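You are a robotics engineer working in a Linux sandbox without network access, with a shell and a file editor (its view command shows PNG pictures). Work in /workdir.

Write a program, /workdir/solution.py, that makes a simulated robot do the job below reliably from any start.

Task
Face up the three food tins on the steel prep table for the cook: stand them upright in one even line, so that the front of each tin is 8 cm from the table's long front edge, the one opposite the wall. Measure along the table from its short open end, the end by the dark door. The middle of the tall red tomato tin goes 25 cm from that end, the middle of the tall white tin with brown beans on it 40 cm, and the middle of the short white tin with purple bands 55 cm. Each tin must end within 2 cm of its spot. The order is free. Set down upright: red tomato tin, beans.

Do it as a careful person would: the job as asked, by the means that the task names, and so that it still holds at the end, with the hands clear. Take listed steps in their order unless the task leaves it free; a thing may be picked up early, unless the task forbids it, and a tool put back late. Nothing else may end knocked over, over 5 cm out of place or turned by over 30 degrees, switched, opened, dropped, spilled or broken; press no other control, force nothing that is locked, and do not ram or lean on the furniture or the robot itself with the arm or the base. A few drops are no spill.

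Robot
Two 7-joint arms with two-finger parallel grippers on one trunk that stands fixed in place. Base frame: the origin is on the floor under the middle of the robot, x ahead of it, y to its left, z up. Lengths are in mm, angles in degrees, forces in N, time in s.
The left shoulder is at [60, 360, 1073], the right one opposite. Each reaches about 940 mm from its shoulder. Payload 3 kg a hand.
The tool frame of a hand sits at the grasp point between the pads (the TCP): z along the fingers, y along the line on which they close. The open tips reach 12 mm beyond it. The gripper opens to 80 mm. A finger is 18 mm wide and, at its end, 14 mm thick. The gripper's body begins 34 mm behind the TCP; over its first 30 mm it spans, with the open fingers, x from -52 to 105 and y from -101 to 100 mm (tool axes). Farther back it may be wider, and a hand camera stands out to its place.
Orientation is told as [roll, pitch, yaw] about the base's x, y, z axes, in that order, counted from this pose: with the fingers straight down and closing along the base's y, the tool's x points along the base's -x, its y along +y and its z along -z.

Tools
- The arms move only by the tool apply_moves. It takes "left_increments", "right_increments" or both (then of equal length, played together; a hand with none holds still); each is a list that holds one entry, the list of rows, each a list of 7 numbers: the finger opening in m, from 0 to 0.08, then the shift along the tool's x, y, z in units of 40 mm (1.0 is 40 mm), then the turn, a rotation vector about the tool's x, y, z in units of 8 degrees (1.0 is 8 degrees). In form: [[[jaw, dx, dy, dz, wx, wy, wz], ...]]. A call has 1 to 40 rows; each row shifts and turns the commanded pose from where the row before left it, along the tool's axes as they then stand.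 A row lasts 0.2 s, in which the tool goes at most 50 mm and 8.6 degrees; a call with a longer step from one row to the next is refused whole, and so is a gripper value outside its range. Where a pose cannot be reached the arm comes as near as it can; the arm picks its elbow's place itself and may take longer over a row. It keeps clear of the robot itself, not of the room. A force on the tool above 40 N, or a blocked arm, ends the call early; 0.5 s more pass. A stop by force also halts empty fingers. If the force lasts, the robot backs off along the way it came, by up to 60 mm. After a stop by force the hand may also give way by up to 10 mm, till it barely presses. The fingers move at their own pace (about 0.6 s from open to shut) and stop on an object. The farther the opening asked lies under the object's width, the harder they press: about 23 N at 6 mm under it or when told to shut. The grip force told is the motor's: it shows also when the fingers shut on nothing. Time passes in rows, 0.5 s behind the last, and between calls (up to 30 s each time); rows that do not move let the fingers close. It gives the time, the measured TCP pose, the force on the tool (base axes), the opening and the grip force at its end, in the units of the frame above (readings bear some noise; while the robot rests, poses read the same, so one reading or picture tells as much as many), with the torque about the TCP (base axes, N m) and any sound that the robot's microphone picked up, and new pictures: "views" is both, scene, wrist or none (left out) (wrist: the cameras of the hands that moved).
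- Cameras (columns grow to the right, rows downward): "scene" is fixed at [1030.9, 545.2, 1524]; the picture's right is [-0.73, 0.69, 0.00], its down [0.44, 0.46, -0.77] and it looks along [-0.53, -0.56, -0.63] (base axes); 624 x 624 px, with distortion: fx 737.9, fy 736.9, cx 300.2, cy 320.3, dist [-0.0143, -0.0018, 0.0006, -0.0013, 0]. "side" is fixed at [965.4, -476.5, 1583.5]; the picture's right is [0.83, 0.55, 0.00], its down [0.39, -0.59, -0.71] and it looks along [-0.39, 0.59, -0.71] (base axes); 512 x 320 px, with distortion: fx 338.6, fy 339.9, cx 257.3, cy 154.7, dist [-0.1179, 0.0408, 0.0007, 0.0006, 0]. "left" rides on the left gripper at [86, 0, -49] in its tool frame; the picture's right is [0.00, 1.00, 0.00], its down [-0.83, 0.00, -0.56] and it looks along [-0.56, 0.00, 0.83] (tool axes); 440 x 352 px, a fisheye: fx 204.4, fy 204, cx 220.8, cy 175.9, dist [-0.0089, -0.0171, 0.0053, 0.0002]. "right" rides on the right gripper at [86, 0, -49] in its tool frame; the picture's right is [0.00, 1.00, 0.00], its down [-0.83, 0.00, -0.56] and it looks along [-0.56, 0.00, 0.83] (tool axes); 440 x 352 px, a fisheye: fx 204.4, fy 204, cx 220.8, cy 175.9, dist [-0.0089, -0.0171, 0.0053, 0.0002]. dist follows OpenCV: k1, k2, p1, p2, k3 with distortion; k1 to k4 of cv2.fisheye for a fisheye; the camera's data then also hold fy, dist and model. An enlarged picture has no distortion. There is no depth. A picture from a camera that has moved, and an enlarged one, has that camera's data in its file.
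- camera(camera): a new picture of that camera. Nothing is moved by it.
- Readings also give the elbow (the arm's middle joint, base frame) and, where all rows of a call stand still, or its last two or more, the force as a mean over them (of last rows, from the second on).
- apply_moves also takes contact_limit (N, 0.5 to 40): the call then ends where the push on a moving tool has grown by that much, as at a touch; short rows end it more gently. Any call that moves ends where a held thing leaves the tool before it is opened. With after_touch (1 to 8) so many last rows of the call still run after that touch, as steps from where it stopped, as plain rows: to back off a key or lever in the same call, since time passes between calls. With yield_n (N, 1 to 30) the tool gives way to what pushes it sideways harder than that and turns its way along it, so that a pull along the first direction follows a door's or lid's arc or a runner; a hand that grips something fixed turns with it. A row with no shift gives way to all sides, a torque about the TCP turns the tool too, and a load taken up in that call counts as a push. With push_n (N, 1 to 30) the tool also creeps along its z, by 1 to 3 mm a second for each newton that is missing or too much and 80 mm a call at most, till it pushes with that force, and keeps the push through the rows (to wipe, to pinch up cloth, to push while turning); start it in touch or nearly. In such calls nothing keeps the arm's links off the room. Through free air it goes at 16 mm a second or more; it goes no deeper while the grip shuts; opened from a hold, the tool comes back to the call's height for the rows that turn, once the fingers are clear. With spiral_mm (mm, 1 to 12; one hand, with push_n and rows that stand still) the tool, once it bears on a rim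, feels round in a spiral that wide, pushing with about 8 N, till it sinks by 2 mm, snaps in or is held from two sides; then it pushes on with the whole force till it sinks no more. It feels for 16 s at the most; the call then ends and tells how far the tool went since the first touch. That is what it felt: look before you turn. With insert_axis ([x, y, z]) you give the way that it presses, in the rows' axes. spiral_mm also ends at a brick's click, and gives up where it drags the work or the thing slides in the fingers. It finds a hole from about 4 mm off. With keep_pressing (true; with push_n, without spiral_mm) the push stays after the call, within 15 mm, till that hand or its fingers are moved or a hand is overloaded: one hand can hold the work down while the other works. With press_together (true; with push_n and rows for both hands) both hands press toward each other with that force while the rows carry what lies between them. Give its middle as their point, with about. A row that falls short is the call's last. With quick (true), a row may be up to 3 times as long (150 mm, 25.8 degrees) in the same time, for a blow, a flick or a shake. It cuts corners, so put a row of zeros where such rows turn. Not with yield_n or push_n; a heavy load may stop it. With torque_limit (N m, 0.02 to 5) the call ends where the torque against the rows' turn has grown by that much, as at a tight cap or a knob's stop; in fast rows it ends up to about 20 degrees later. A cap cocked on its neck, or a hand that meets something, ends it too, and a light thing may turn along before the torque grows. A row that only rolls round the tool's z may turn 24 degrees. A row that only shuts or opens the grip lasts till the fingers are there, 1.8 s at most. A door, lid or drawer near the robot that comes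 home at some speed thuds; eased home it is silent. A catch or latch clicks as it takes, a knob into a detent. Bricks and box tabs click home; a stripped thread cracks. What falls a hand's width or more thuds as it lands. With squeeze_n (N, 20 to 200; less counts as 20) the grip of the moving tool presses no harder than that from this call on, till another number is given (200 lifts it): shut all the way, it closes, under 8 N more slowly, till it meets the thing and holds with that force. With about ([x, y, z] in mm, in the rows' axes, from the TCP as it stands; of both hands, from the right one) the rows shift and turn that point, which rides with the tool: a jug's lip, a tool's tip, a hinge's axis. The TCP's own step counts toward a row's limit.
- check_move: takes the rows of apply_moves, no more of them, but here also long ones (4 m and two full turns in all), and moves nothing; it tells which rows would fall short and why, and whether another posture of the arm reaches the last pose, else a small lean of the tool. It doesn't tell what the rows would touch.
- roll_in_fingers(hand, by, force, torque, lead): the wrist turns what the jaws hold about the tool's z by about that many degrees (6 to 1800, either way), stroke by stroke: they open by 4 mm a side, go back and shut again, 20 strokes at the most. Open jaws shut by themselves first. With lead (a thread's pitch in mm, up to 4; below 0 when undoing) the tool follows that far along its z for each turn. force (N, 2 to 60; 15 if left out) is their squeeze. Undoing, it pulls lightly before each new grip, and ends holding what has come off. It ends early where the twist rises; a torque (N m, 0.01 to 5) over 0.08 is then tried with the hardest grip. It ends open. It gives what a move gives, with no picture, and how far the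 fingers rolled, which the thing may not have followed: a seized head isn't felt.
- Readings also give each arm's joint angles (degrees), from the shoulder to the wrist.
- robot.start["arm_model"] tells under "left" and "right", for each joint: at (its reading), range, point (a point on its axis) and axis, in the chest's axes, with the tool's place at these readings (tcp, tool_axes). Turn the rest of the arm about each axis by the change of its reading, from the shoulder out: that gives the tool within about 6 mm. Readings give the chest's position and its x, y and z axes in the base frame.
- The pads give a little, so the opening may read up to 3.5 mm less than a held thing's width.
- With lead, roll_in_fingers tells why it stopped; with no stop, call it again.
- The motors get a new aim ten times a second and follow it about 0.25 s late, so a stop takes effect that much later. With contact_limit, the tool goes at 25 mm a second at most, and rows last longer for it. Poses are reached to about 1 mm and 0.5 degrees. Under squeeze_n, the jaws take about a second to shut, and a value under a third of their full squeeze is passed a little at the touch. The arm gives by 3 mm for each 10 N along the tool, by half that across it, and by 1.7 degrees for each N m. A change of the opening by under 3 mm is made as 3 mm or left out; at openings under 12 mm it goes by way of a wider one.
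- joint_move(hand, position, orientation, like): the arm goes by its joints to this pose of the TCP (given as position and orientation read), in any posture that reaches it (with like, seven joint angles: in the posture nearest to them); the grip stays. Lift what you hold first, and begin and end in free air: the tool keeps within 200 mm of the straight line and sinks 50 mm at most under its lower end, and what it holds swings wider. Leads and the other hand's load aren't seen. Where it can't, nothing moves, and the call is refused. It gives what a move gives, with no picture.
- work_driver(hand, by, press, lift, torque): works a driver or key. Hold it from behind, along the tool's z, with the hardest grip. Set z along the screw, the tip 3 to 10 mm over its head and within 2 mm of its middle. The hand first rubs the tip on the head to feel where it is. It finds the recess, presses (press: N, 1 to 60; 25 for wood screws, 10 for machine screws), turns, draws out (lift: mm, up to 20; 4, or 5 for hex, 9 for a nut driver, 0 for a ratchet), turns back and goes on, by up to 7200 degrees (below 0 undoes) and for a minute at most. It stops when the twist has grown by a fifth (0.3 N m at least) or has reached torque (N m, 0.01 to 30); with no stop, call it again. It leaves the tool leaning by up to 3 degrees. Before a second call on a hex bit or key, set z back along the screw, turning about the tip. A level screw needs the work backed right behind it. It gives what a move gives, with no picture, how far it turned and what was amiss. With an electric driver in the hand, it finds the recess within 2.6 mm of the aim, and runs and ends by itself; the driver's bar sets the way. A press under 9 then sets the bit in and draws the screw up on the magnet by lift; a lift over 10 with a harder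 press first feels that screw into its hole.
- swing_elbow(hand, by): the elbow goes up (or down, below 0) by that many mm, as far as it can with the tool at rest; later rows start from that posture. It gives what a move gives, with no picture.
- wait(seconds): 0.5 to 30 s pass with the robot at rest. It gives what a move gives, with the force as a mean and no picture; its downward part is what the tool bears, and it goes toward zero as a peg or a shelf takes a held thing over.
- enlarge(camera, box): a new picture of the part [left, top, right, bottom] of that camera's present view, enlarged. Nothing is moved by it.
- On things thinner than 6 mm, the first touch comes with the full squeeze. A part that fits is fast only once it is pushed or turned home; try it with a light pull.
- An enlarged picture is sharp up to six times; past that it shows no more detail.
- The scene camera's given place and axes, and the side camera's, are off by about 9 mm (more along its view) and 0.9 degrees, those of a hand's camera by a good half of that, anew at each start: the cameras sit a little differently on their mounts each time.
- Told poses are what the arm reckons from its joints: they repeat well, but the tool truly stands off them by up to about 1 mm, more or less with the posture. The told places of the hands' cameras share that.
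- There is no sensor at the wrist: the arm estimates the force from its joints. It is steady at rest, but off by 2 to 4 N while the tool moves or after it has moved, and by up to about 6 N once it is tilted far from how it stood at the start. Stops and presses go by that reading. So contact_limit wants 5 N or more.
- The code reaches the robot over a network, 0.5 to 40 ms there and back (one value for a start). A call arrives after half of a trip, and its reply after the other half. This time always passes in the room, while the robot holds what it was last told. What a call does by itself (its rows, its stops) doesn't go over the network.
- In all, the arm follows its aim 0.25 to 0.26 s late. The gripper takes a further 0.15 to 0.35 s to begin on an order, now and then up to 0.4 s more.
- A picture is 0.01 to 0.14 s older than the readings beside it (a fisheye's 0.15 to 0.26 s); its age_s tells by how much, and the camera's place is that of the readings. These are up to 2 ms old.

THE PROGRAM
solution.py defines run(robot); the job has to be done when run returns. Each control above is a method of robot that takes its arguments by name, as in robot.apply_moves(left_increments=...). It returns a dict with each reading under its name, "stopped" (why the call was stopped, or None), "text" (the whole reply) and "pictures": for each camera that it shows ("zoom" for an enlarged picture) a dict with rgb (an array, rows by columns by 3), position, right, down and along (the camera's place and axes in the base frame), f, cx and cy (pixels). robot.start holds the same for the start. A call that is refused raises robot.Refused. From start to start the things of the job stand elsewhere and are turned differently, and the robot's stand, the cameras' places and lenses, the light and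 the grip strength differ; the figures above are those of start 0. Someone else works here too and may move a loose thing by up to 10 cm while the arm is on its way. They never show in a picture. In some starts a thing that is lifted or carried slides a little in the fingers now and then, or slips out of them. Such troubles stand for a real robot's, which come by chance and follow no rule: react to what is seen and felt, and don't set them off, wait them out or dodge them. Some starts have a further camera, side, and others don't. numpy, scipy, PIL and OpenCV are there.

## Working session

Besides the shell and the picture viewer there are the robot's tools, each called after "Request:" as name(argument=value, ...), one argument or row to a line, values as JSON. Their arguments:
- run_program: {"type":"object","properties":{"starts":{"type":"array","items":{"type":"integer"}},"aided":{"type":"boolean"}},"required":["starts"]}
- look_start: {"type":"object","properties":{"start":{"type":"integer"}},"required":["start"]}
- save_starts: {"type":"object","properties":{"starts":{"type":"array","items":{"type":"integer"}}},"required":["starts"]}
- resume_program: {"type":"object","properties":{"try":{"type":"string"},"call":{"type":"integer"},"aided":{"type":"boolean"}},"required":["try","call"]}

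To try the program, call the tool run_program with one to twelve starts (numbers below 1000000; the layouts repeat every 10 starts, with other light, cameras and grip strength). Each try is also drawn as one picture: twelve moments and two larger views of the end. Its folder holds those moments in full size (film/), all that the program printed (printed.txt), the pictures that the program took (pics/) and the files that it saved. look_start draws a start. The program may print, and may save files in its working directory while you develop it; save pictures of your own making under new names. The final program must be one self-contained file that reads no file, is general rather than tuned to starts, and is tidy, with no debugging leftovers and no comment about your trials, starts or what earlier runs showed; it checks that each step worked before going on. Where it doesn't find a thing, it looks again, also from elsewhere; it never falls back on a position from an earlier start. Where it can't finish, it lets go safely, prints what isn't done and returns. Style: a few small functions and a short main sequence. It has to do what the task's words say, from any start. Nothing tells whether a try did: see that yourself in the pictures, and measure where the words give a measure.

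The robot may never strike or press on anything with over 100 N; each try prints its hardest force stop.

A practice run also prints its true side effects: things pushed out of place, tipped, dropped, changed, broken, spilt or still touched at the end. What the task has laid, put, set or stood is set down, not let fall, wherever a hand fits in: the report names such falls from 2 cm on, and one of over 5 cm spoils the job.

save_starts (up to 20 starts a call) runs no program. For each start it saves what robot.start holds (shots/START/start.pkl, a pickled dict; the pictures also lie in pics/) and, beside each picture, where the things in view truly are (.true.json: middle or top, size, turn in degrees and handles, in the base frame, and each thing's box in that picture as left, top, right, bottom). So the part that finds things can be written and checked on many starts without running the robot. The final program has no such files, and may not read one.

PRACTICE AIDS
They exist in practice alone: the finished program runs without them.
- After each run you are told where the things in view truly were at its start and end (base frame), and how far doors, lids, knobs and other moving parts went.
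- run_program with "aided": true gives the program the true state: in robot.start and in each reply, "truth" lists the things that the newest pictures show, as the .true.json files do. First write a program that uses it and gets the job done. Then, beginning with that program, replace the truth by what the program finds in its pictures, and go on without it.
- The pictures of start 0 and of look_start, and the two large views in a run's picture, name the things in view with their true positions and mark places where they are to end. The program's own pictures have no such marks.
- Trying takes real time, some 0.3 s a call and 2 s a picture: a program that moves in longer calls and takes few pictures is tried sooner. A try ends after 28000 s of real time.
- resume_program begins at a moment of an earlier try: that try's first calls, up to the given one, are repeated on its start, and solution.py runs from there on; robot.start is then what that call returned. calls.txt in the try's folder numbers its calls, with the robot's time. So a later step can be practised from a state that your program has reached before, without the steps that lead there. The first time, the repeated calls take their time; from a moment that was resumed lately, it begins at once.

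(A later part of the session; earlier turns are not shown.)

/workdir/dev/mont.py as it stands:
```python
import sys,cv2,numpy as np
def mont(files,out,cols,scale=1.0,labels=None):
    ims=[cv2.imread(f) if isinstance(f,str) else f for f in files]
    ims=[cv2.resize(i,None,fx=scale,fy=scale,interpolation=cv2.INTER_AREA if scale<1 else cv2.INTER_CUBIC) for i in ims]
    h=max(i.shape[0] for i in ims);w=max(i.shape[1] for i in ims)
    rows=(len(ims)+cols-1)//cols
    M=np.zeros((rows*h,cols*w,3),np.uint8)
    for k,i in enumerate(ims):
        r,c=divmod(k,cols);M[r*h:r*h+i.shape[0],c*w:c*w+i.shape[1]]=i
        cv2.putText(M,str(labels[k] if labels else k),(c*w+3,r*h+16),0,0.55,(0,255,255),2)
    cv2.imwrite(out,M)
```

```bash
cd /workdir; grep -H -A1 -E "MOVED|BUMP|SLIP" runs/004_*/printed.txt | cut -c1-260; echo; for s in 1 3 4 5 6 7 8 9 10 12 14 16; do echo "== $s"; grep -E "^(carry|set)" runs/004_start$s/printed.txt | python3 -c "
import sys,re
for l in sys.stdin:
    m=re.match(r'(\w+) (\w+).*? t (\S+) err \[(.*?)\] \[.*?\] (None|stopped).*?\[(.*?)\] \[.*?\] (\S+) (\S+) ',l)
    z=float(m[4].split()[2])
    if m[1]=='set' and abs(z-6)>2.5 or float(m[8])<15 or (m[1]=='carry' and m[5]!='None'): print(m[1],m[2],m[3],m[4],m[5],m[6],m[7],m[8])
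"; done
```

```text
runs/004_start1/printed.txt:MOVED tomatoes tin [771. -43.] [815.  -3.]
runs/004_start1/printed.txt-back right t 36.5 err [ 0.4 -0.1 -0.3] [-0.1  0.2 -0.1] None [-1.5, -0.1, -0.4] [-0.02, -0.14, -0.14] 79.9 0.1 [23.3, 47.9, 1.5, 48.6, -1.3, 80.7, 0.6]
--
runs/004_start16/printed.txt:MOVED tomatoes tin [ 482. -588.] [ 438. -591.]
runs/004_start16/printed.txt-back right t 29.6 err [0.  0.2 0. ] [0.  0.  0.3] None [-0.2, 0.8, -0.5] [-0.07, 0.11, 0.1] 80.0 0.0 [-34.5, -10.9, 5.9, 132.6, 1.3, 58.3, -1.2]
--
runs/004_start3/printed.txt:MOVED tomatoes tin [ 682. -110.] [ 639. -160.]
runs/004_start3/printed.txt-back right t 34.0 err [-0.1  0.5 -0.1] [ 0.1 -0.1  0.1] None [0.9, 0.6, 0.0] [0.06, 0.05, 0.01] 80.0 0.1 [15.6, 22.4, 7.6, 89.7, -3.0, 68.2, 1.8]
--
runs/004_start4/printed.txt:MOVED tomatoes tin [735. -42.] [687. -39.]
runs/004_start4/printed.txt-back right t 32.9 err [-0.2  0.  -1.4] [-0.1  0.   0.1] None [0.7, -1.0, 1.3] [0.16, -0.04, -0.06] 79.9 0.1 [28.0, 39.7, -4.4, 62.2, 2.7, 78.2, -1.2]
--
runs/004_start5/printed.txt:MOVED tomatoes tin [ 690. -162.] [ 759. -112.]
runs/004_start5/printed.txt-back left t 42.1 err [-0.8  0.6 -0.1] [-0.   0.1 -0.2] None [-3.1, 0.4, 0.2] [-0.03, -0.25, 0.01] 79.9 0.2 [38.0, 46.3, 3.0, 55.2, -2.4, 63.5, 0.7]
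--
runs/004_start5/printed.txt:SLIP t: 54.5
runs/004_start5/printed.txt-left_position: [620.9, 111.5, 982.9]
--
runs/004_start7/printed.txt:MOVED fava beans tin [638.  49.] [688.  46.]
runs/004_start7/printed.txt-back left t 54.2 err [ 0.4  0.4 -0.2] [ 0.1 -0.3 -0. ] None [1.7, -0.4, -0.2] [0.06, 0.08, -0.2] 80.1 0.2 [25.1, 19.8, 3.7, 93.5, -1.5, 67.1, 0.9]

== 1
== 3
set tomatoes 48.9 -0.7  0.4 33.7 stopped 1.3, -1.0, -4.0 73.2 37.9
== 4
== 5
carry tomatoes 54.5   0.9 -18.5   3.8 stopped -2.2, -1.4, -0.1 0.0 31.5
== 6
== 7
set tomatoes 41.1 -0.7 -0.1 32.7 stopped 1.5, -2.2, -1.9 73.2 24.2
== 8
set tomatoes 39.8 -0.7  0.2 31.9 stopped -0.1, 0.4, 2.0 73.8 29.8
carry tea 78.1 -0.2 -0.1  0.7 None -0.1, 1.1, -0.3 62.1 0.0
set tea 81.8 -0.7  0.9 31.6 stopped 0.6, 0.9, 1.1 61.6 29.2
== 9
set fava 69.5 -0.8  0.8 33.5 stopped 0.5, 0.7, -1.3 73.1 38.9
== 10
== 12
== 14
== 16
```

```bash
cd /workdir/dev; cat > logs.py <<'E'
import pickle,glob,numpy as np,cv2
from scipy.spatial.transform import Rotation as Rot
DOWN=np.diag([-1.,1,-1])
def load(d): return pickle.load(open(f'/workdir/runs/{d}/log.pkl','rb'))
def tool(r,h): return np.array(r[h+'_position']),Rot.from_euler('xyz',r[h+'_orientation'],degrees=True).as_matrix()@DOWN
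E
python3 -c "
from logs import *
from mont import *
ims=[];lab=[]
for s,n in ((3,'tomatoes'),(7,'tomatoes'),(8,'tomatoes'),(8,'tea'),(9,'fava'),(5,'tomatoes')):
    L=load(f'004_start{s}')
    for tag,r in L:
        if n in tag and tag.split()[0] in('shut','carry','up','set','open'):
            for h,p in r['pictures'].items():
                if tag.split()[0]!='up' or s==5: ims.append(p['rgb'][...,::-1].copy());lab.append(f'{s} {tag}')
            t=[o for o in r.get('truth',[]) if n in o['name']]
            print(s,tag,r['t'],r['left_position'],r['right_position'],r['left_opening'],r['right_opening'],r['left_finger_force'],r['right_finger_force'],[(o['centre'],o['tilt']) for o in t],(r['stopped'] or '')[:110])
mont(ims,'m.png',4,1,lab)
"
```

```text
3 shut tomatoes tin 41.0 [301.1, 480.4, 1249.7] [628.8, -171.8, 940.9] 80.0 73.6 0.1 38.0 [([629.0, -172.0, 914.0], 0)] 
3 carry tomatoes tin 42.1 [301.2, 480.3, 1249.7] [629.1, -172.7, 965.5] 80.0 73.6 0.1 38.2 [([629.0, -173.0, 939.0], 0)] 
3 carry tomatoes tin 44.0 [301.1, 480.4, 1249.6] [551.5, -98.5, 966.3] 80.0 73.6 0.1 38.5 [([551.0, -99.0, 940.0], 0)] 
3 carry tomatoes tin 46.0 [301.3, 480.3, 1249.6] [453.2, -0.2, 965.8] 80.0 73.6 0.0 38.2 [([453.0, 0.0, 939.0], 0)] 
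3 carry tomatoes tin 47.9 [301.1, 480.3, 1249.7] [379.5, 111.2, 968.7] 80.0 73.2 0.2 38.2 [([375.0, 105.0, 914.0], 0)] 
3 set tomatoes tin 48.9 [301.1, 480.4, 1249.6] [379.3, 111.1, 968.7] 80.0 73.2 0.0 37.9 [([375.0, 105.0, 914.0], 0)] stopped in row 2 (right hand): the force on the tool changed by as much as was asked; the commanded pose now l
3 open tomatoes tin 49.9 [301.1, 480.4, 1249.7] [379.2, 111.2, 968.7] 80.0 80.0 0.0 0.1 [([375.0, 105.0, 914.0], 0)] 
3 up tomatoes tin 51.2 [301.2, 480.4, 1249.6] [380.0, 110.5, 1060.4] 80.0 80.0 0.0 0.1 [([375.0, 105.0, 914.0], 0)] 
7 shut tomatoes tin 32.8 [301.6, 479.7, 1250.4] [740.0, -127.0, 941.5] 80.1 73.2 0.0 23.6 [([740.0, -128.0, 914.0], 0)] 
7 carry tomatoes tin 33.9 [301.8, 479.6, 1250.3] [740.2, -126.9, 965.7] 80.1 73.2 0.1 23.9 [([740.0, -128.0, 938.0], 0)] 
7 carry tomatoes tin 35.9 [301.8, 479.6, 1250.3] [621.9, -99.7, 966.2] 80.1 73.2 0.0 24.4 [([622.0, -100.0, 939.0], 0)] 
7 carry tomatoes tin 38.0 [301.8, 479.5, 1250.4] [524.3, 0.8, 967.5] 80.1 73.2 0.1 23.9 [([527.0, 3.0, 914.0], 0)] 
7 carry tomatoes tin 40.1 [301.6, 479.7, 1250.4] [449.6, 110.5, 967.4] 80.1 73.2 0.2 23.9 [([453.0, 113.0, 914.0], 0)] 
7 set tomatoes tin 41.1 [301.7, 479.7, 1250.4] [449.3, 110.6, 967.7] 80.1 73.2 0.1 24.2 [([452.0, 113.0, 914.0], 0)] stopped in row 2 (right hand): the force on the tool changed by as much as was asked; the commanded pose now l
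7 open tomatoes tin 42.0 [301.6, 479.6, 1250.4] [449.3, 110.6, 967.7] 80.1 80.1 0.0 0.2 [([452.0, 113.0, 914.0], 0)] 
7 up tomatoes tin 43.4 [301.8, 479.8, 1250.3] [449.3, 110.5, 1059.4] 80.1 80.1 0.0 0.0 [([452.0, 113.0, 914.0], 0)] 
8 shut tomatoes tin 32.0 [301.6, 481.4, 1247.9] [716.2, -87.1, 940.4] 80.1 73.8 0.1 30.1 [([717.0, -87.0, 914.0], 0)] 
8 carry tomatoes tin 33.2 [301.9, 481.3, 1247.8] [717.5, -86.8, 966.1] 80.1 73.8 0.1 29.8 [([718.0, -87.0, 939.0], 0)] 
8 carry tomatoes tin 34.7 [302.1, 481.3, 1247.7] [623.1, -98.8, 965.7] 80.1 73.8 0.1 30.0 [([623.0, -99.0, 939.0], 0)] 
8 carry tomatoes tin 36.8 [301.8, 481.3, 1247.9] [523.8, 1.1, 966.8] 80.1 73.8 0.1 29.7 [([526.0, 4.0, 914.0], 0)] 
8 carry tomatoes tin 38.7 [301.6, 481.2, 1247.9] [450.6, 111.7, 966.9] 80.1 73.8 0.0 29.7 [([453.0, 115.0, 914.0], 0)] 
8 set tomatoes tin 39.8 [301.7, 481.4, 1247.8] [450.3, 111.9, 966.9] 80.1 73.8 0.0 29.8 [([453.0, 115.0, 914.0], 0)] stopped in row 3 (right hand): the force on the tool changed by as much as was asked; the commanded pose now l
8 open tomatoes tin 40.9 [301.7, 481.4, 1247.9] [450.2, 111.9, 966.8] 80.1 80.1 0.0 0.1 [([453.0, 115.0, 914.0], 0)] 
8 up tomatoes tin 42.2 [301.8, 481.4, 1247.8] [450.9, 111.5, 1059.7] 80.1 80.1 0.1 0.1 [([453.0, 115.0, 914.0], 0)] 
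8 shut tea milk tin 76.9 [301.4, 480.3, 1250.3] [784.7, -262.6, 895.7] 80.1 61.6 0.1 29.5 [([785.0, -262.0, 891.0], 0), ([1206.0, -371.0, 901.0], 0)] 
8 carry tea milk tin 78.1 [301.3, 480.2, 1250.3] [784.8, -263.1, 920.7] 80.1 62.1 0.1 0.0 [([785.0, -263.0, 891.0], 0), ([1206.0, -371.0, 901.0], 0)] 
8 carry tea milk tin 80.8 [301.4, 480.1, 1250.4] [658.7, -104.0, 920.6] 80.1 61.6 0.1 29.6 [([659.0, -104.0, 891.0], 0)] 
8 set tea milk tin 81.8 [301.3, 480.3, 1250.3] [658.2, -103.8, 920.6] 80.1 61.6 0.0 29.2 [([658.0, -104.0, 891.0], 0)] stopped in row 3 (right hand): the force on the tool changed by as much as was asked; the commanded pose now l
8 open tea milk tin 82.8 [301.4, 480.3, 1250.3] [659.0, -104.5, 920.6] 80.1 79.6 0.1 0.1 [([659.0, -104.0, 891.0], 0)] 
8 up tea milk tin 84.5 [301.5, 480.3, 1250.2] [657.6, -104.0, 1059.6] 80.1 79.6 0.1 0.1 [([659.0, -104.0, 891.0], 0)] 
9 shut fava beans tin 64.7 [606.9, 117.5, 940.4] [298.6, -479.5, 1249.4] 73.4 79.9 39.6 0.1 [([607.0, 117.0, 914.0], 0)] 
9 carry fava beans tin 65.8 [607.7, 117.2, 966.2] [298.7, -479.4, 1249.4] 73.4 79.9 39.1 0.1 [([608.0, 117.0, 940.0], 0)] 
9 carry fava beans tin 68.4 [520.6, 41.3, 968.5] [298.5, -479.4, 1249.4] 73.1 79.9 38.7 0.1 [([525.0, 38.0, 914.0], 0)] 
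9 set fava beans tin 69.5 [520.3, 41.4, 968.5] [298.6, -479.4, 1249.4] 73.1 79.9 38.9 0.0 [([525.0, 38.0, 914.0], 0)] stopped in row 3 (left hand): the force on the tool changed by as much as was asked; the commanded pose now li
9 open fava beans tin 70.9 [520.3, 41.4, 968.6] [298.6, -479.4, 1249.4] 79.9 79.9 0.0 0.0 [([525.0, 38.0, 914.0], 0)] 
9 up fava beans tin 72.2 [519.9, 41.3, 1060.3] [298.7, -479.4, 1249.4] 79.9 79.9 0.1 0.1 [([525.0, 38.0, 914.0], 0)] 
5 shut tomatoes tin 48.4 [759.1, -111.4, 954.2] [298.1, -479.0, 1250.1] 73.4 79.9 43.0 0.0 [([759.0, -112.0, 914.0], 0)] 
5 carry tomatoes tin 49.7 [759.0, -112.8, 978.3] [298.2, -479.0, 1250.0] 73.4 79.9 42.6 0.1 [([759.0, -113.0, 938.0], 0)] 
5 carry tomatoes tin 52.0 [619.9, -10.8, 980.1] [298.5, -479.1, 1249.7] 73.4 79.9 42.7 0.1 [([620.0, -11.0, 940.0], 1)] 
5 carry tomatoes tin 54.5 [620.9, 111.5, 982.9] [298.2, -479.0, 1249.9] 0.0 79.9 31.5 0.1 [([621.0, 79.0, 914.0], 0)] stopped in row 7 (left hand): the held thing left the tool; the commanded pose is now the measured one
5 open tomatoes tin 56.0 [620.8, 111.2, 982.9] [298.2, -479.0, 1249.9] 79.5 79.9 0.1 0.0 [([621.0, 79.0, 914.0], 0)] 
5 up tomatoes tin 57.3 [620.6, 111.4, 1060.0] [298.4, -479.0, 1249.8] 79.5 79.9 0.0 0.0 [([621.0, 79.0, 914.0], 0)] 
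5 shut tomatoes tin 64.3 [620.8, 79.1, 940.5] [298.2, -479.0, 1249.9] 73.2 79.9 42.7 0.1 [([621.0, 79.0, 914.0], 0)] 
5 carry tomatoes tin 65.4 [620.6, 79.2, 965.7] [298.4, -479.0, 1249.8] 73.2 79.9 42.9 0.1 [([621.0, 79.0, 939.0], 0)] 
5 carry tomatoes tin 66.9 [619.7, -10.8, 966.0] [298.2, -478.9, 1249.9] 73.2 79.9 43.1 0.1 [([620.0, -11.0, 939.0], 0)] 
5 carry tomatoes tin 69.1 [621.2, 129.9, 965.7] [298.3, -479.1, 1249.8] 73.2 79.9 43.3 0.1 [([621.0, 129.0, 939.0], 0)] 
5 carry tomatoes tin 71.0 [646.6, 260.2, 966.8] [298.2, -479.1, 1249.8] 73.2 79.9 43.4 0.1 [([647.0, 260.0, 940.0], 0)] 
5 set tomatoes tin 73.8 [647.0, 260.3, 940.6] [298.3, -478.9, 1249.9] 73.2 79.9 42.7 0.1 [([647.0, 260.0, 914.0], 0)] stopped in row 11 (left hand): the force on the tool changed by as much as was asked; the commanded pose now l
5 open tomatoes tin 74.8 [647.0, 260.3, 940.7] [298.2, -479.0, 1249.9] 79.9 79.9 0.1 0.2 [([647.0, 260.0, 914.0], 0)] 
5 up tomatoes tin 76.3 [646.0, 260.2, 1059.7] [298.3, -479.0, 1249.9] 79.9 79.9 0.1 0.0 [([647.0, 260.0, 914.0], 0)] 
```

View /workdir/dev/m.png

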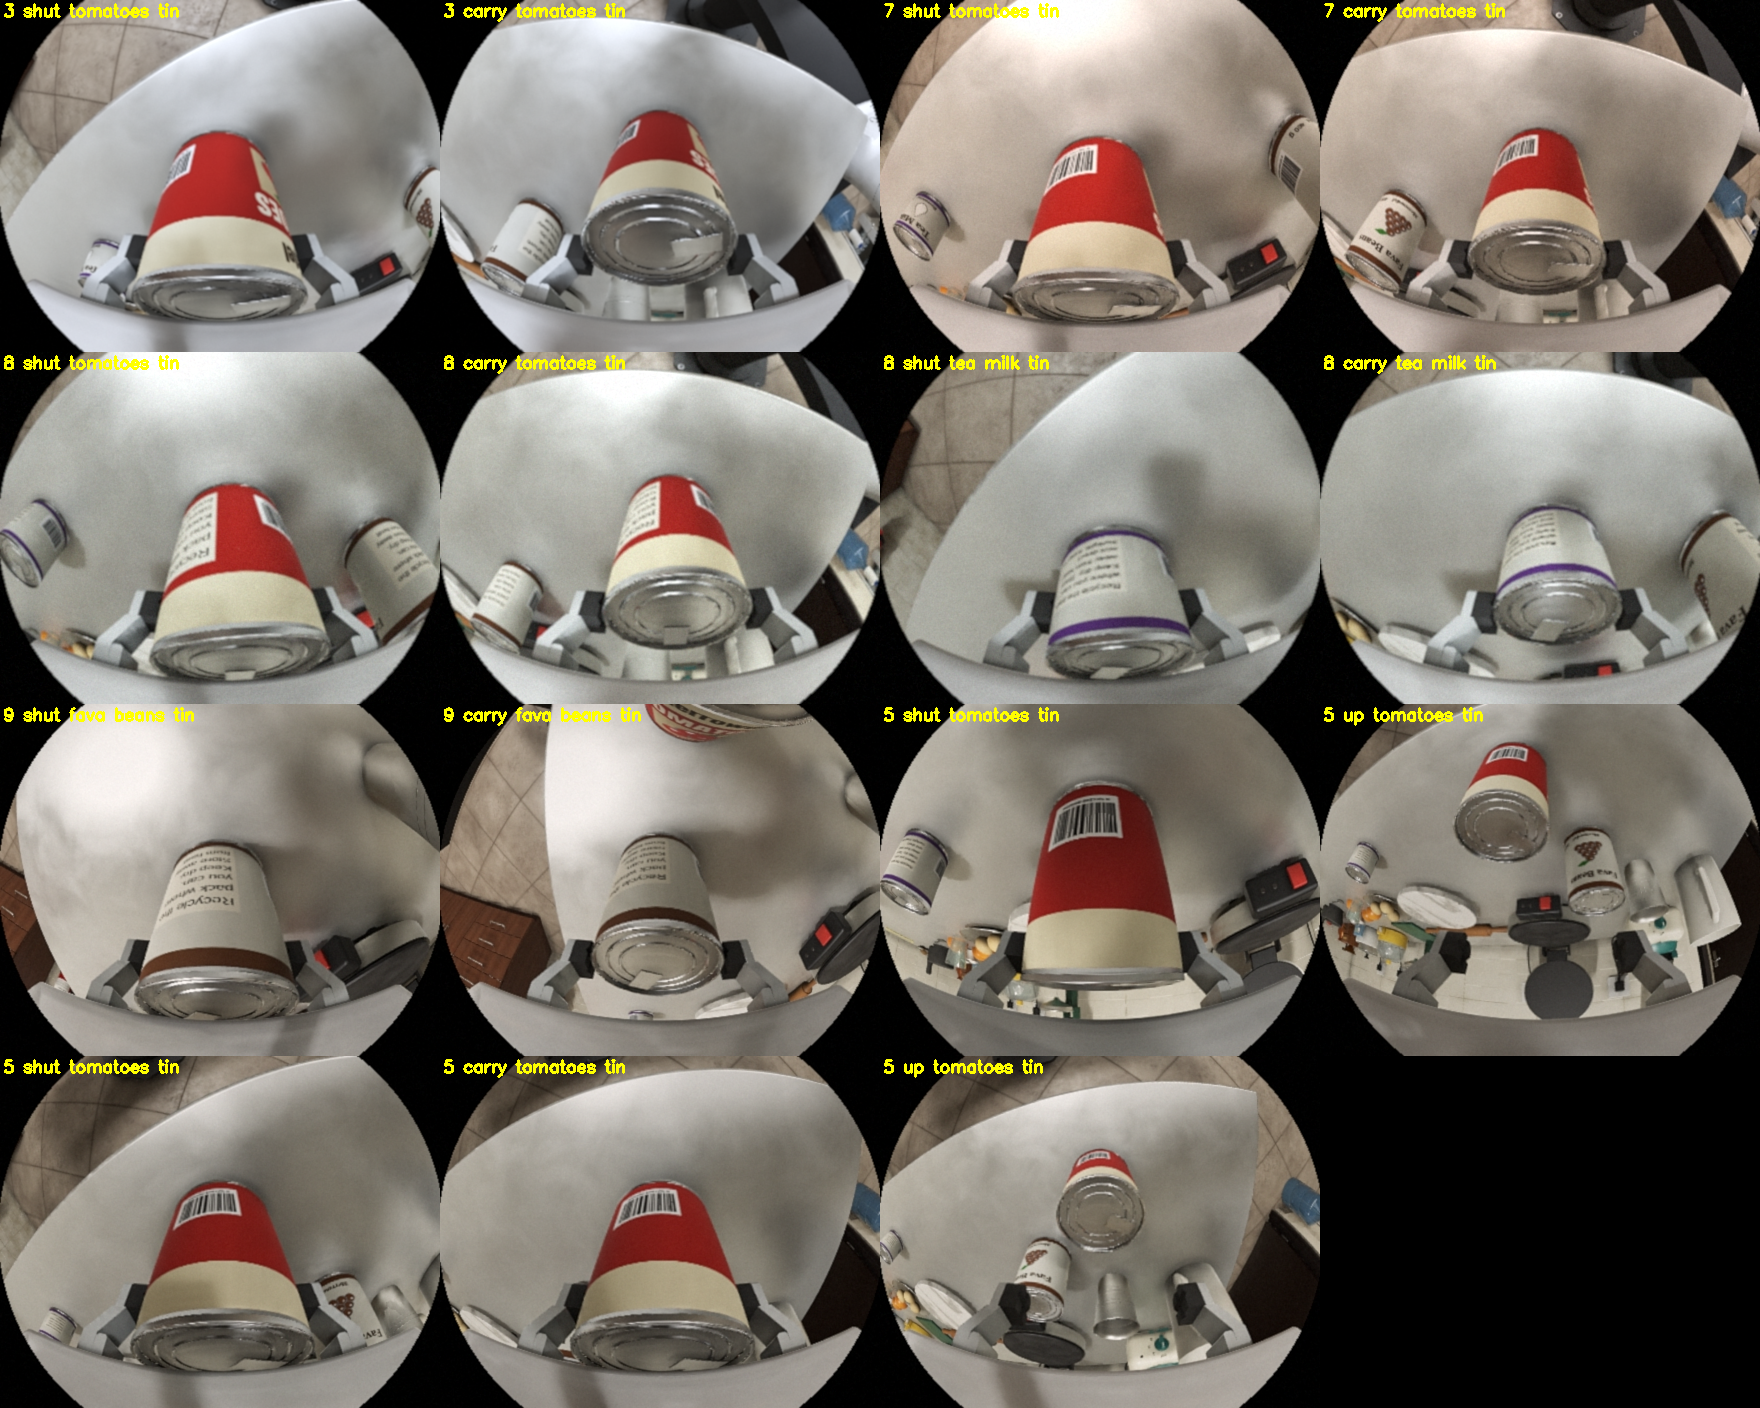

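```bash
cd /workdir/dev; python3 -c "
from logs import *
from mont import *
np.set_printoptions(precision=2,suppress=True,linewidth=150)
for s in (1,5):
  L=load(f'004_start{s}')
  for tag,r in L:
    for h,p in r['pictures'].items():
        if h in('left','right'):
            t,R=tool(r,h);C=np.c_[p['right'],p['down'],p['along']]
            N=np.array([[0,-.8275,-.5614],[1,0,0],[0,-.5614,.8275]])
            if s==1 or h=='left':print(s,tag[:12],h,R.T@(p['position']-t),np.degrees(Rot.from_matrix(R.T@C@N.T).as_rotvec()),p['age_s'])
ims=[];lab=[]
for s in (1,3,4,5,6,7,8,9,10,12,14,16):
  L=load(f'004_start{s}')
  for h in ('left','right'):
    P=[r['pictures'][h]['rgb'] for tag,r in L if h in r['pictures'] and tag in('start','rough','survey')]
    m=np.max(P,0)
    ims.append(m[215:335,70:370,::-1].copy());lab.append(f'{s}{h} {len(P)}')
mont(ims,'m.png',4,1.5,lab)
"
```

```text
1 start right [ 85.6   0.5 -49.5] [-0.06 -0.14 -0.09] 0.211
1 start left [ 86.3   1.2 -49.2] [-0.07 -0.08 -0.09] 0.215
1 rough left [ 86.03   1.14 -48.85] [-0.03 -0.08 -0.11] 0.203
1 rough right [ 86.07   0.74 -49.76] [-0.02 -0.13 -0.1 ] 0.201
1 survey left [ 84.99   0.83 -49.13] [-0.01 -0.11 -0.05] 0.197
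1 survey left [ 85.5    0.93 -49.13] [ 0.01 -0.1  -0.09] 0.188
1 survey right [ 85.3    0.22 -49.81] [-0.03 -0.14 -0.08] 0.197
1 high tomatoe right [ 85.24   0.52 -49.56] [ 0.01 -0.09 -0.01] 0.189
1 pre tomatoes right [ 85.41   0.31 -49.73] [-0.07 -0.11 -0.04] 0.215
1 high tomatoe left [ 86.62   0.97 -49.37] [-0.06 -0.12 -0.04] 0.184
1 pre tomatoes left [ 86.3    0.82 -49.15] [-0.07 -0.08 -0.08] 0.21
1 shut tomatoe left [ 86.45   0.84 -49.4 ] [-0.13 -0.03 -0.06] 0.203
1 carry tomato left [ 86.73   0.7  -49.1 ] [-0.01 -0.03 -0.01] 0.213
1 up tomatoes  left [ 86.47   0.75 -49.44] [-0.06 -0.02 -0.01] 0.212
1 high fava be left [ 86.87   0.86 -48.9 ] [-0.04 -0.06 -0.07] 0.204
1 pre fava bea left [ 86.66   1.   -48.9 ] [-0.06 -0.05 -0.06] 0.197
1 shut fava be left [ 86.62   1.08 -49.  ] [-0.05 -0.07 -0.03] 0.186
1 carry fava b left [ 86.57   0.71 -49.06] [-0.1  -0.04 -0.02] 0.204
1 up fava bean left [ 86.52   0.78 -48.85] [-0.02 -0.07 -0.01] 0.193
1 high tea mil right [ 85.33   0.53 -49.22] [-0.08 -0.11 -0.02] 0.192
1 pre tea milk right [ 85.41   0.47 -49.47] [-0.02 -0.08 -0.05] 0.201
1 shut tea mil right [ 85.08   0.59 -49.39] [-0.04 -0.06 -0.02] 0.211
1 carry tea mi right [ 84.98   0.44 -49.38] [ 0.04 -0.09 -0.03] 0.208
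1 up tea milk  right [ 85.46   0.47 -49.31] [-0.03 -0.15 -0.02] 0.21
5 start left [ 86.1   0.8 -49. ] [-0.06 -0.02 -0.14] 0.179
5 rough left [ 86.28   1.04 -48.84] [-0.08 -0.02 -0.09] 0.173
5 survey left [ 86.25   1.25 -48.76] [ 0.   -0.03 -0.11] 0.19
5 survey left [ 86.12   1.18 -48.96] [-0.07 -0.05 -0.07] 0.169
5 high tomatoe left [ 86.69   0.81 -49.01] [-0.03 -0.03 -0.11] 0.178
5 pre tomatoes left [ 86.82   0.7  -49.22] [-0.04 -0.03 -0.1 ] 0.164
5 high tomatoe left [ 86.71   0.74 -49.16] [-0.04 -0.04 -0.08] 0.164
5 pre tomatoes left [ 86.55   0.63 -49.24] [-0.11  0.01 -0.07] 0.164
5 shut tomatoe left [ 86.67   0.38 -49.25] [-0.1  -0.01 -0.1 ] 0.177
5 up tomatoes  left [ 86.38   1.12 -49.3 ] [-0.07  0.02 -0.08] 0.169
5 high tomatoe left [ 86.5    0.71 -49.05] [ 0.    0.04 -0.07] 0.179
5 pre tomatoes left [ 86.67   0.86 -48.85] [-0.02 -0.01 -0.07] 0.179
5 shut tomatoe left [ 86.62   0.85 -48.95] [-0.01 -0.01 -0.1 ] 0.164
5 carry tomato left [ 86.48   0.81 -48.99] [-0.04  0.02 -0.06] 0.185
5 up tomatoes  left [ 86.25   1.12 -48.8 ] [-0.07 -0.   -0.09] 0.189
5 high fava be left [ 86.64   0.94 -48.81] [-0.06 -0.03 -0.11] 0.175
5 pre fava bea left [ 86.34   1.1  -48.99] [-0.05 -0.06 -0.11] 0.161
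5 shut fava be left [ 86.46   0.86 -48.81] [-0.07  0.   -0.12] 0.176
5 carry fava b left [ 86.44   0.68 -48.9 ] [-0.02  0.03 -0.11] 0.189
5 up fava bean left [ 86.61   0.88 -48.75] [-0.02 -0.04 -0.07] 0.173
```

View /workdir/dev/m.png

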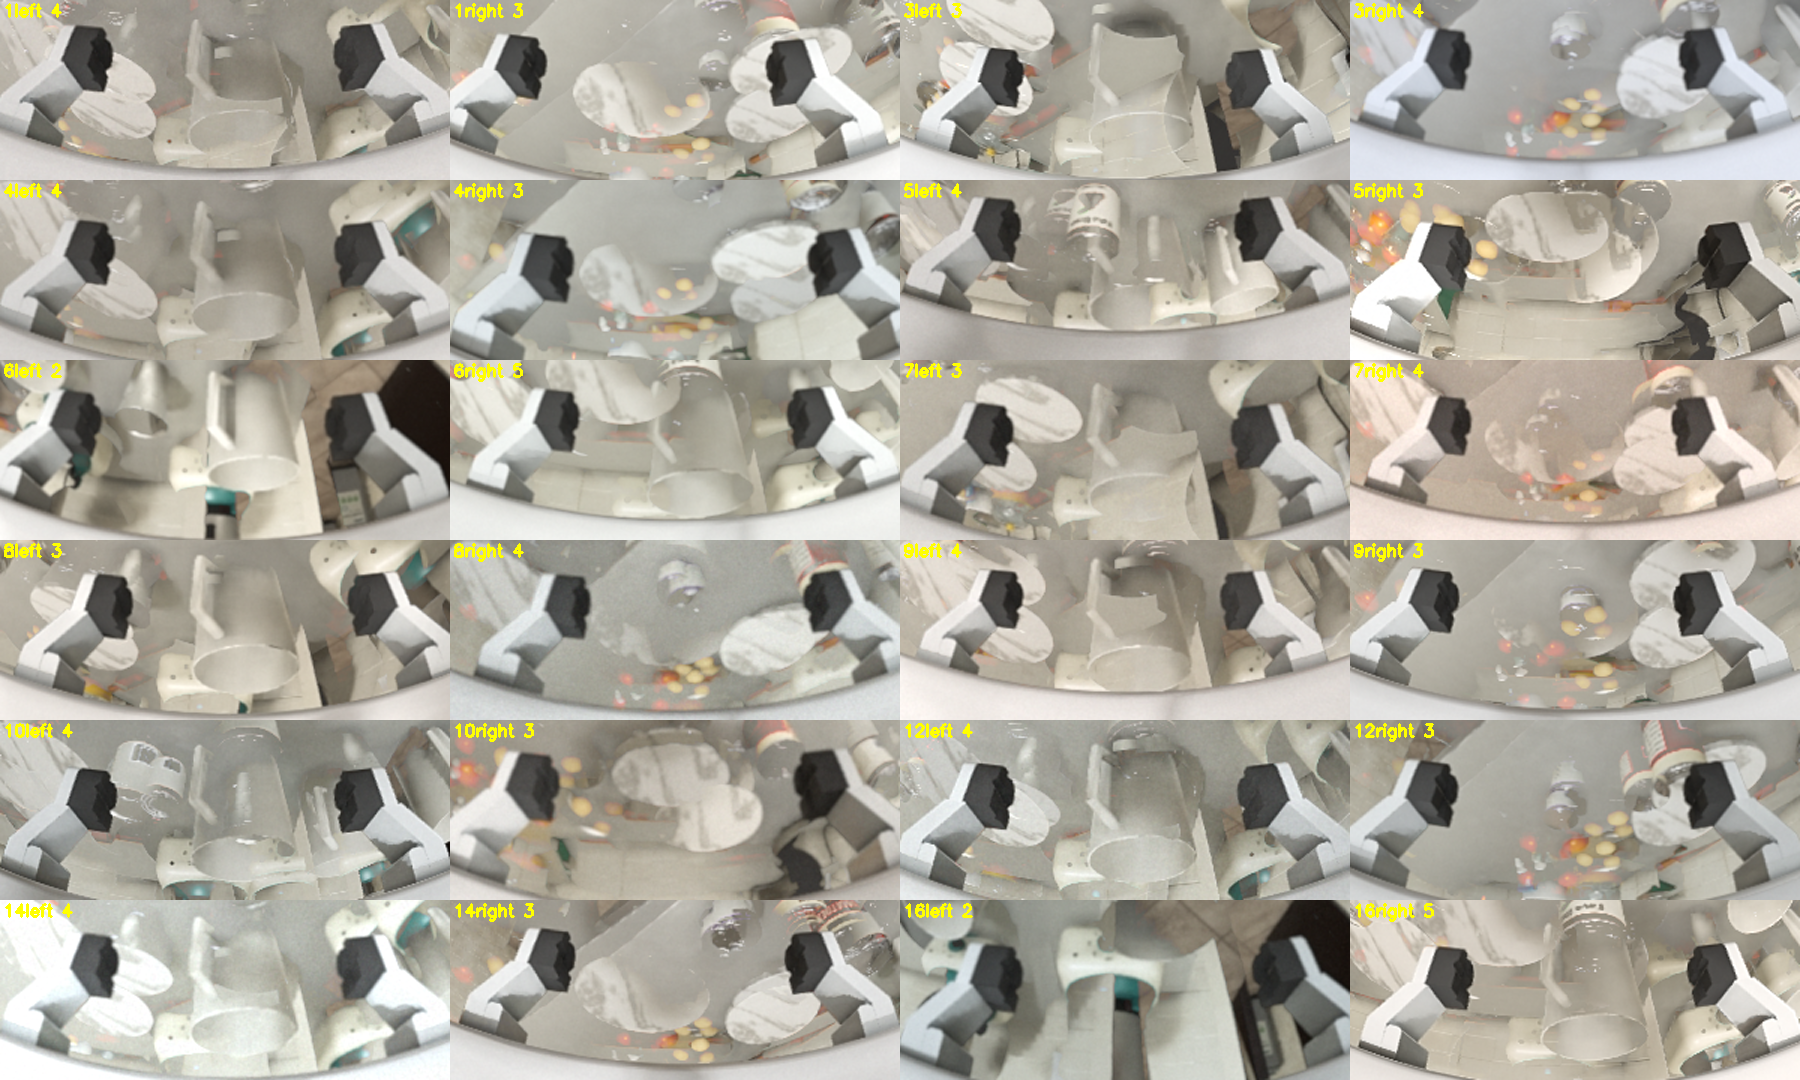

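```bash
cd /workdir/dev; cat > pad.py <<'E'
from logs import *
from scipy import ndimage as ndi
RUNS=[f'004_start{s}' for s in (1,3,4,5,6,7,8,9,10,12,14,16)]
np.set_printoptions(precision=2,suppress=True,linewidth=150)
cents=[];crops=[]
for d in RUNS:
  L=load(d)
  for h in ('left','right'):
    P=[r['pictures'][h]['rgb'] for tag,r in L if h in r['pictures'] and tag.split()[0] in('start','rough','survey','high','pre')]
    m=np.max(P,0).mean(2)
    c=[]
    for k,(x0,x1) in enumerate(((105,175),(265,335))):
        w=m[222:300,x0:x1];lab,n=ndi.label(ndi.binary_opening(w<95,iterations=2));a=ndi.sum(lab>0,lab,range(1,n+1));i=np.argmax(a)+1
        y,x=ndi.center_of_mass(lab==i);c+=[x+x0,y+222,a.max()]
    print(d,h,np.array(c))
    if abs(c[2]-c[5])<90 and c[2]<950:
        cents.append(c)
        for k in (0,1):
            cr=cv2.getRectSubPix(m.astype(np.float32),(61,61),(c[3*k],c[3*k+1]))
            crops.append(cr[:,::-1] if k else cr)
c=np.array(cents);print(len(c),c.mean(0),c.std(0))
M=np.median(crops,0);np.save('padmean.npy',M)
cv2.imwrite('m.png',cv2.resize(M,None,fx=12,fy=12,interpolation=cv2.INTER_CUBIC))
E
python3 pad.py
```

```text
004_start1 left [ 128.9   252.93 1048.    307.6   252.12 1063.  ]
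004_start1 right [ 118.63  258.53  958.    295.37  262.15 1014.  ]
004_start3 left [137.82 265.5  829.   300.42 266.94 851.  ]
004_start3 right [136.05 253.34 841.   302.79 252.94 853.  ]
004_start4 left [ 130.5   262.19  989.    307.68  263.77 1007.  ]
004_start4 right [ 135.68  272.61 1097.    322.71  269.26  929.  ]
004_start5 left [135.15 247.14 967.   307.24 246.58 963.  ]
004_start5 right [ 134.63  262.03  912.    317.8   264.48 1130.  ]
004_start6 left [ 121.7   260.69 1250.    301.03  267.36 1531.  ]
004_start6 right [141.85 254.2  862.   308.57 252.34 870.  ]
004_start7 left [129.72 263.92 960.   305.48 265.18 961.  ]
004_start7 right [136.9  257.72 789.   297.21 257.91 784.  ]
004_start8 left [143.28 258.27 975.   316.38 256.78 968.  ]
004_start8 right [149.   258.25 891.   320.17 254.58 869.  ]
004_start9 left [138.17 253.28 779.   296.14 254.54 792.  ]
004_start9 right [126.77 254.53 955.   300.29 256.11 991.  ]
004_start10 left [ 131.98  267.31 1004.    307.65  267.66 1003.  ]
004_start10 right [ 126.31  258.43 1118.    315.88  257.28 1222.  ]
004_start12 left [ 129.95  264.87 1055.    310.36  264.9  1075.  ]
004_start12 right [ 125.5   262.89 1076.    307.83  263.77 1094.  ]
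004_start14 left [137.06 254.07 534.   308.05 259.23 839.  ]
004_start14 right [138.51 254.32 907.   307.47 255.41 935.  ]
004_start16 left [ 135.69  266.51 1194.    315.79  264.96 1992.  ]
004_start16 right [137.01 266.22 965.   309.68 263.72 976.  ]
7 [139.76 256.66 842.57 304.68 256.38 850.57] [ 4.13  4.07 44.68  7.69  4.62 47.38][ WARN:0@0.436] global loadsave.cpp:1063 imwrite_ Unsupported depth image for selected encoder is fallbacked to CV_8U.
```

View /workdir/dev/m.png

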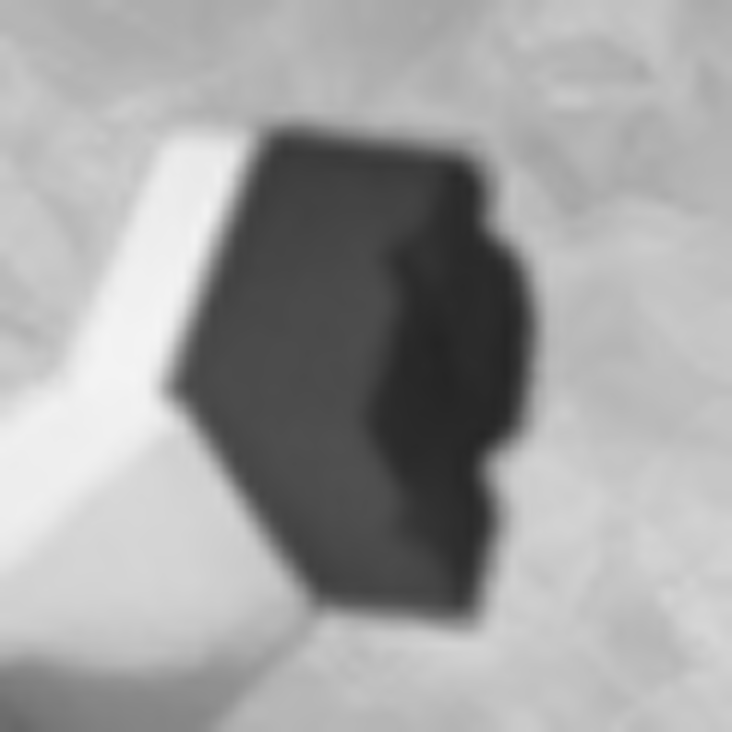

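```bash
cd /workdir/dev; cat > vis.py <<'E'
import numpy as np, cv2
from scipy.optimize import minimize
from scipy.spatial.transform import Rotation
DOWN=np.diag([-1.,1,-1])
TABLE_Z=860.
MOUNT=np.array([86.,0,-49]);s_,c_=np.sin(np.radians(34.2)),np.cos(np.radians(34.2))
AXES=np.array([[0,-c_,-s_],[1,0,0],[0,-s_,c_]])
def lens(pic,q):
    r=np.hypot(q[...,0],q[...,1])+1e-9;a=np.arctan2(r,q[...,2]);k=pic['dist'];b=a*a
    s=a*(1+b*(k[0]+b*(k[1]+b*(k[2]+b*k[3]))))/r
    return np.stack([pic['cx']+pic['f']*s*q[...,0],pic['cy']+pic['fy']*s*q[...,1]],-1)
def sample(img,px):
    flat=px.reshape(-1,2).astype(np.float32);n=len(flat)
    flat=np.resize(flat,(-(-n//1024),1024,2))
    out=cv2.remap(img,flat,None,cv2.INTER_LINEAR,borderMode=cv2.BORDER_REPLICATE)
    return out.reshape(-1,*img.shape[2:])[:n].reshape(px.shape[:-1]+img.shape[2:])
class View:
    def __init__(s,r,h,mount=MOUNT):
        s.pic=r['pictures'][h];s.hand=h;s.mount=mount
        s.tcp=np.array(r[h+'_position']);s.R=Rotation.from_euler('xyz',r[h+'_orientation'],degrees=True).as_matrix()@DOWN
        s.img=np.log(s.pic['rgb'].astype(np.float32)+12)
    @property
    def eye(s): return s.tcp+s.R@s.mount
    def project(s,P):
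        d=(P-s.eye)@s.R;px=lens(s.pic,d@AXES)
        k=-s.mount[0]/np.minimum(d[...,0],-1e-6);y=s.mount[1]+k*d[...,1];z=s.mount[2]+k*d[...,2]
        hid=(k<1)&((z<-20)|((z<17)&(abs(y)>33)&(abs(y)<105)))
        h,w=s.img.shape[:2]
        ok=~hid&(np.hypot(px[...,0]-w/2,px[...,1]-h/2)<w/2-5)&(px[...,1]>2)&(px[...,1]<h-3)
        return px,ok
    def at(s,P):
        px,ok=s.project(P);return sample(s.img,px),ok
PAD=None
def pad_outline(pad):
    a=np.roll(pad,-1,0)-pad;t=np.array([.2,.5,.8])[:,None,None]
    return (pad+t*a).reshape(-1,3),np.tile(a,(3,1))
def find_mount(pics,pad):
    img=np.log(np.max([cv2.GaussianBlur(p['rgb'].astype(np.float32).mean(2),(0,0),.8) for p in pics],0)+20)
    pts,tang=pad_outline(pad);n=np.cross(tang,AXES[:,2]);n*=0.6/np.linalg.norm(n,axis=1,keepdims=True)
    both=np.stack([pts+n,pts-n]);both=np.concatenate([both,both*[1,-1,1]],1)
    def score(m):
        v=sample(img,lens(pics[0],(both[:,None]-np.atleast_2d(m)[None,:,None])@AXES))
        return np.tanh(2*(v[0]-v[1])).mean(1)
    g=MOUNT+np.mgrid[-12:12.1:1,-12:12.1:1,-18:18.1:3].reshape(3,-1).T@AXES.T
    m=g[np.argmax(score(g))]
    for step in (.5,.15):
        g=m+step*np.mgrid[-4:5,-4:5,-4:5].reshape(3,-1).T;sc=score(g);m=g[np.argmax(sc)]
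    return m,sc.max()
def make_pad(row=259.3,Z=88.,half=86.5):
    o=np.array([(-8.4,-19.8),(9.1,-17.6),(10.1,-11.8),(13.7,-6.3),(13,5.3),(10.3,8.3),(10.9,13.7),(9.3,21.6),(-3.8,19.9),(-16.5,1.8)])*half/82.5+[-half,row-175.9]
    K=np.array([[204.4,0,0],[0,204,0],[0,0,1]]);u=cv2.fisheye.undistortPoints(o[None],K,np.array([-0.0089,-0.0171,0.0053,0.0002]))[0]
    ray=np.c_[u,np.ones(len(u))];c=ray.mean(0);c*=Z
    ray*=((c@c)/(ray@c))[:,None]
    return MOUNT+ray@AXES.T
E
cat > data.py <<'E'
from logs import *
from vis import *
np.set_printoptions(precision=2,suppress=True,linewidth=170)
RUNS=[f'004_start{s}' for s in (1,3,4,5,6,7,8,9,10,12,14,16)]
NAMES={'tomatoes tin':'tomato','fava beans tin':'beans','tea milk tin':'milk'}
def frame(t):
    a=np.radians(t['yaw']);u=np.array([np.cos(a),np.sin(a)]);v=np.array([-u[1],u[0]])
    return np.array(t['top'][:2])-860*u-125*v,u,v
def items(d,pad=None):
    L=load(d);pad=make_pad() if pad is None else pad;M={}
    for h in ('left','right'):
        M[h]=find_mount([r['pictures'][h] for tag,r in L if h in r['pictures'] and tag.split()[0] in('start','rough','survey','high','pre')],pad)
    th={};out=[]
    for tag,r in L:
        for o in r.get('truth',[]): th[o['name']]=o
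        for h in ('left','right'):
            if h in r['pictures']: out.append((tag,View(r,h,M[h][0]),dict(th)))
    return out,M
E
python3 -c "
from data import *
from mont import *
print(make_pad())
prof={};lid={}
for d in RUNS:
    I,M=items(d);print(d,M)
    for tag,v,th in I:
        if tag.startswith('pre'):
            n=tag[4:];o=th[n];c=np.array(o['centre'][:2]);r=o['size'][0]/2;H=o['size'][2]
            a0=np.arctan2(*(v.eye[:2]-c)[::-1]);a=a0+np.radians(np.arange(-60,61,1));z=np.arange(H+5,-5,-.5)
            P=np.stack(np.broadcast_arrays(c[0]+(r-.5)*np.cos(a),c[1]+(r-.5)*np.sin(a),860+z[:,None]),-1)
            prof.setdefault(n,[]).append((np.exp(v.at(P)[0])-12).astype(np.uint8)[...,::-1].copy())
            g=np.mgrid[-50:50.1:.5,-50:50.1:.5];f=(c-v.eye[:2]);f/=np.linalg.norm(f)
            P=np.dstack([c+g[0][...,None]*f+g[1][...,None]*[-f[1],f[0]],np.full(g[0].shape,860+H)])
            im=(np.exp(v.at(P)[0])-12).astype(np.uint8)[...,::-1].copy();cv2.circle(im,(100,100),int(2*r),(0,255,0),1);lid.setdefault(n,[]).append(im)
mont(sum([p[:14] for p in prof.values()],[]),'m.png',14,1)
mont(sum([p[:16] for p in lid.values()],[]),'m2.png',8,1)
"
```

```text
[[  9.74 -47.18   7.94]
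 [  6.71 -38.41   9.89]
 [  4.92 -37.71   7.41]
 [  2.86 -35.76   5.47]
 [ -0.28 -35.8    0.06]
 [ -0.73 -37.05  -1.73]
 [ -2.32 -36.65  -4.12]
 [ -4.3  -37.31  -8.03]
 [ -1.98 -43.68  -9.26]
 [  4.75 -50.32  -3.15]]
004_start1 {'left': (array([ 81.13,   1.5 , -49.98]), np.float32(0.8605847)), 'right': (array([ 83.64,   7.5 , -46.93]), np.float32(0.89406455))}
004_start3 {'left': (array([ 94.18,   1.  , -50.09]), np.float32(0.8276098)), 'right': (array([ 87.25,   0.7 , -53.87]), np.float32(0.8477829))}
004_start4 {'left': (array([ 84.99,   1.  , -46.31]), np.float32(0.84864575)), 'right': (array([ 81.3 ,  -4.85, -39.43]), np.float32(0.8515302))}
004_start5 {'left': (array([ 82.37,  -0.2 , -54.35]), np.float32(0.89945257)), 'right': (array([ 82.48,  -2.85, -43.54]), np.float32(0.85833627))}
004_start6 {'left': (array([ 81.66,   5.  , -47.29]), np.float32(0.6965465)), 'right': (array([ 87.2 ,  -2.5 , -53.82]), np.float32(0.84016883))}
004_start7 {'left': (array([ 86.14,   1.7 , -46.11]), np.float32(0.8658321)), 'right': (array([ 92.39,   2.15, -54.41]), np.float32(0.8345654))}
004_start8 {'left': (array([ 85.17,  -5.  , -49.71]), np.float32(0.84016734)), 'right': (array([ 85.35,  -7.65, -50.47]), np.float32(0.8386538))}
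004_start9 {'left': (array([ 92.41,   2.15, -57.09]), np.float32(0.8484319)), 'right': (array([ 84.35,   4.  , -50.47]), np.float32(0.92538434))}
004_start10 {'left': (array([ 87.29,   0.5 , -44.98]), np.float32(0.90355235)), 'right': (array([ 77.66,   0.  , -44.37]), np.float32(0.7764933))}
004_start12 {'left': (array([ 83.98,   0.5 , -44.54]), np.float32(0.8679241)), 'right': (array([ 82.48,   2.2 , -44.39]), np.float32(0.88527954))}
004_start14 {'left': (array([ 84.47,  -0.35, -48.71]), np.float32(0.7844198)), 'right': (array([ 86.56,  -1.3 , -52.39]), np.float32(0.87467515))}
004_start16 {'left': (array([ 81.33,  -3.65, -43.04]), np.float32(0.6278147)), 'right': (array([ 88.03,  -1.35, -47.01]), np.float32(0.8617853))}
```

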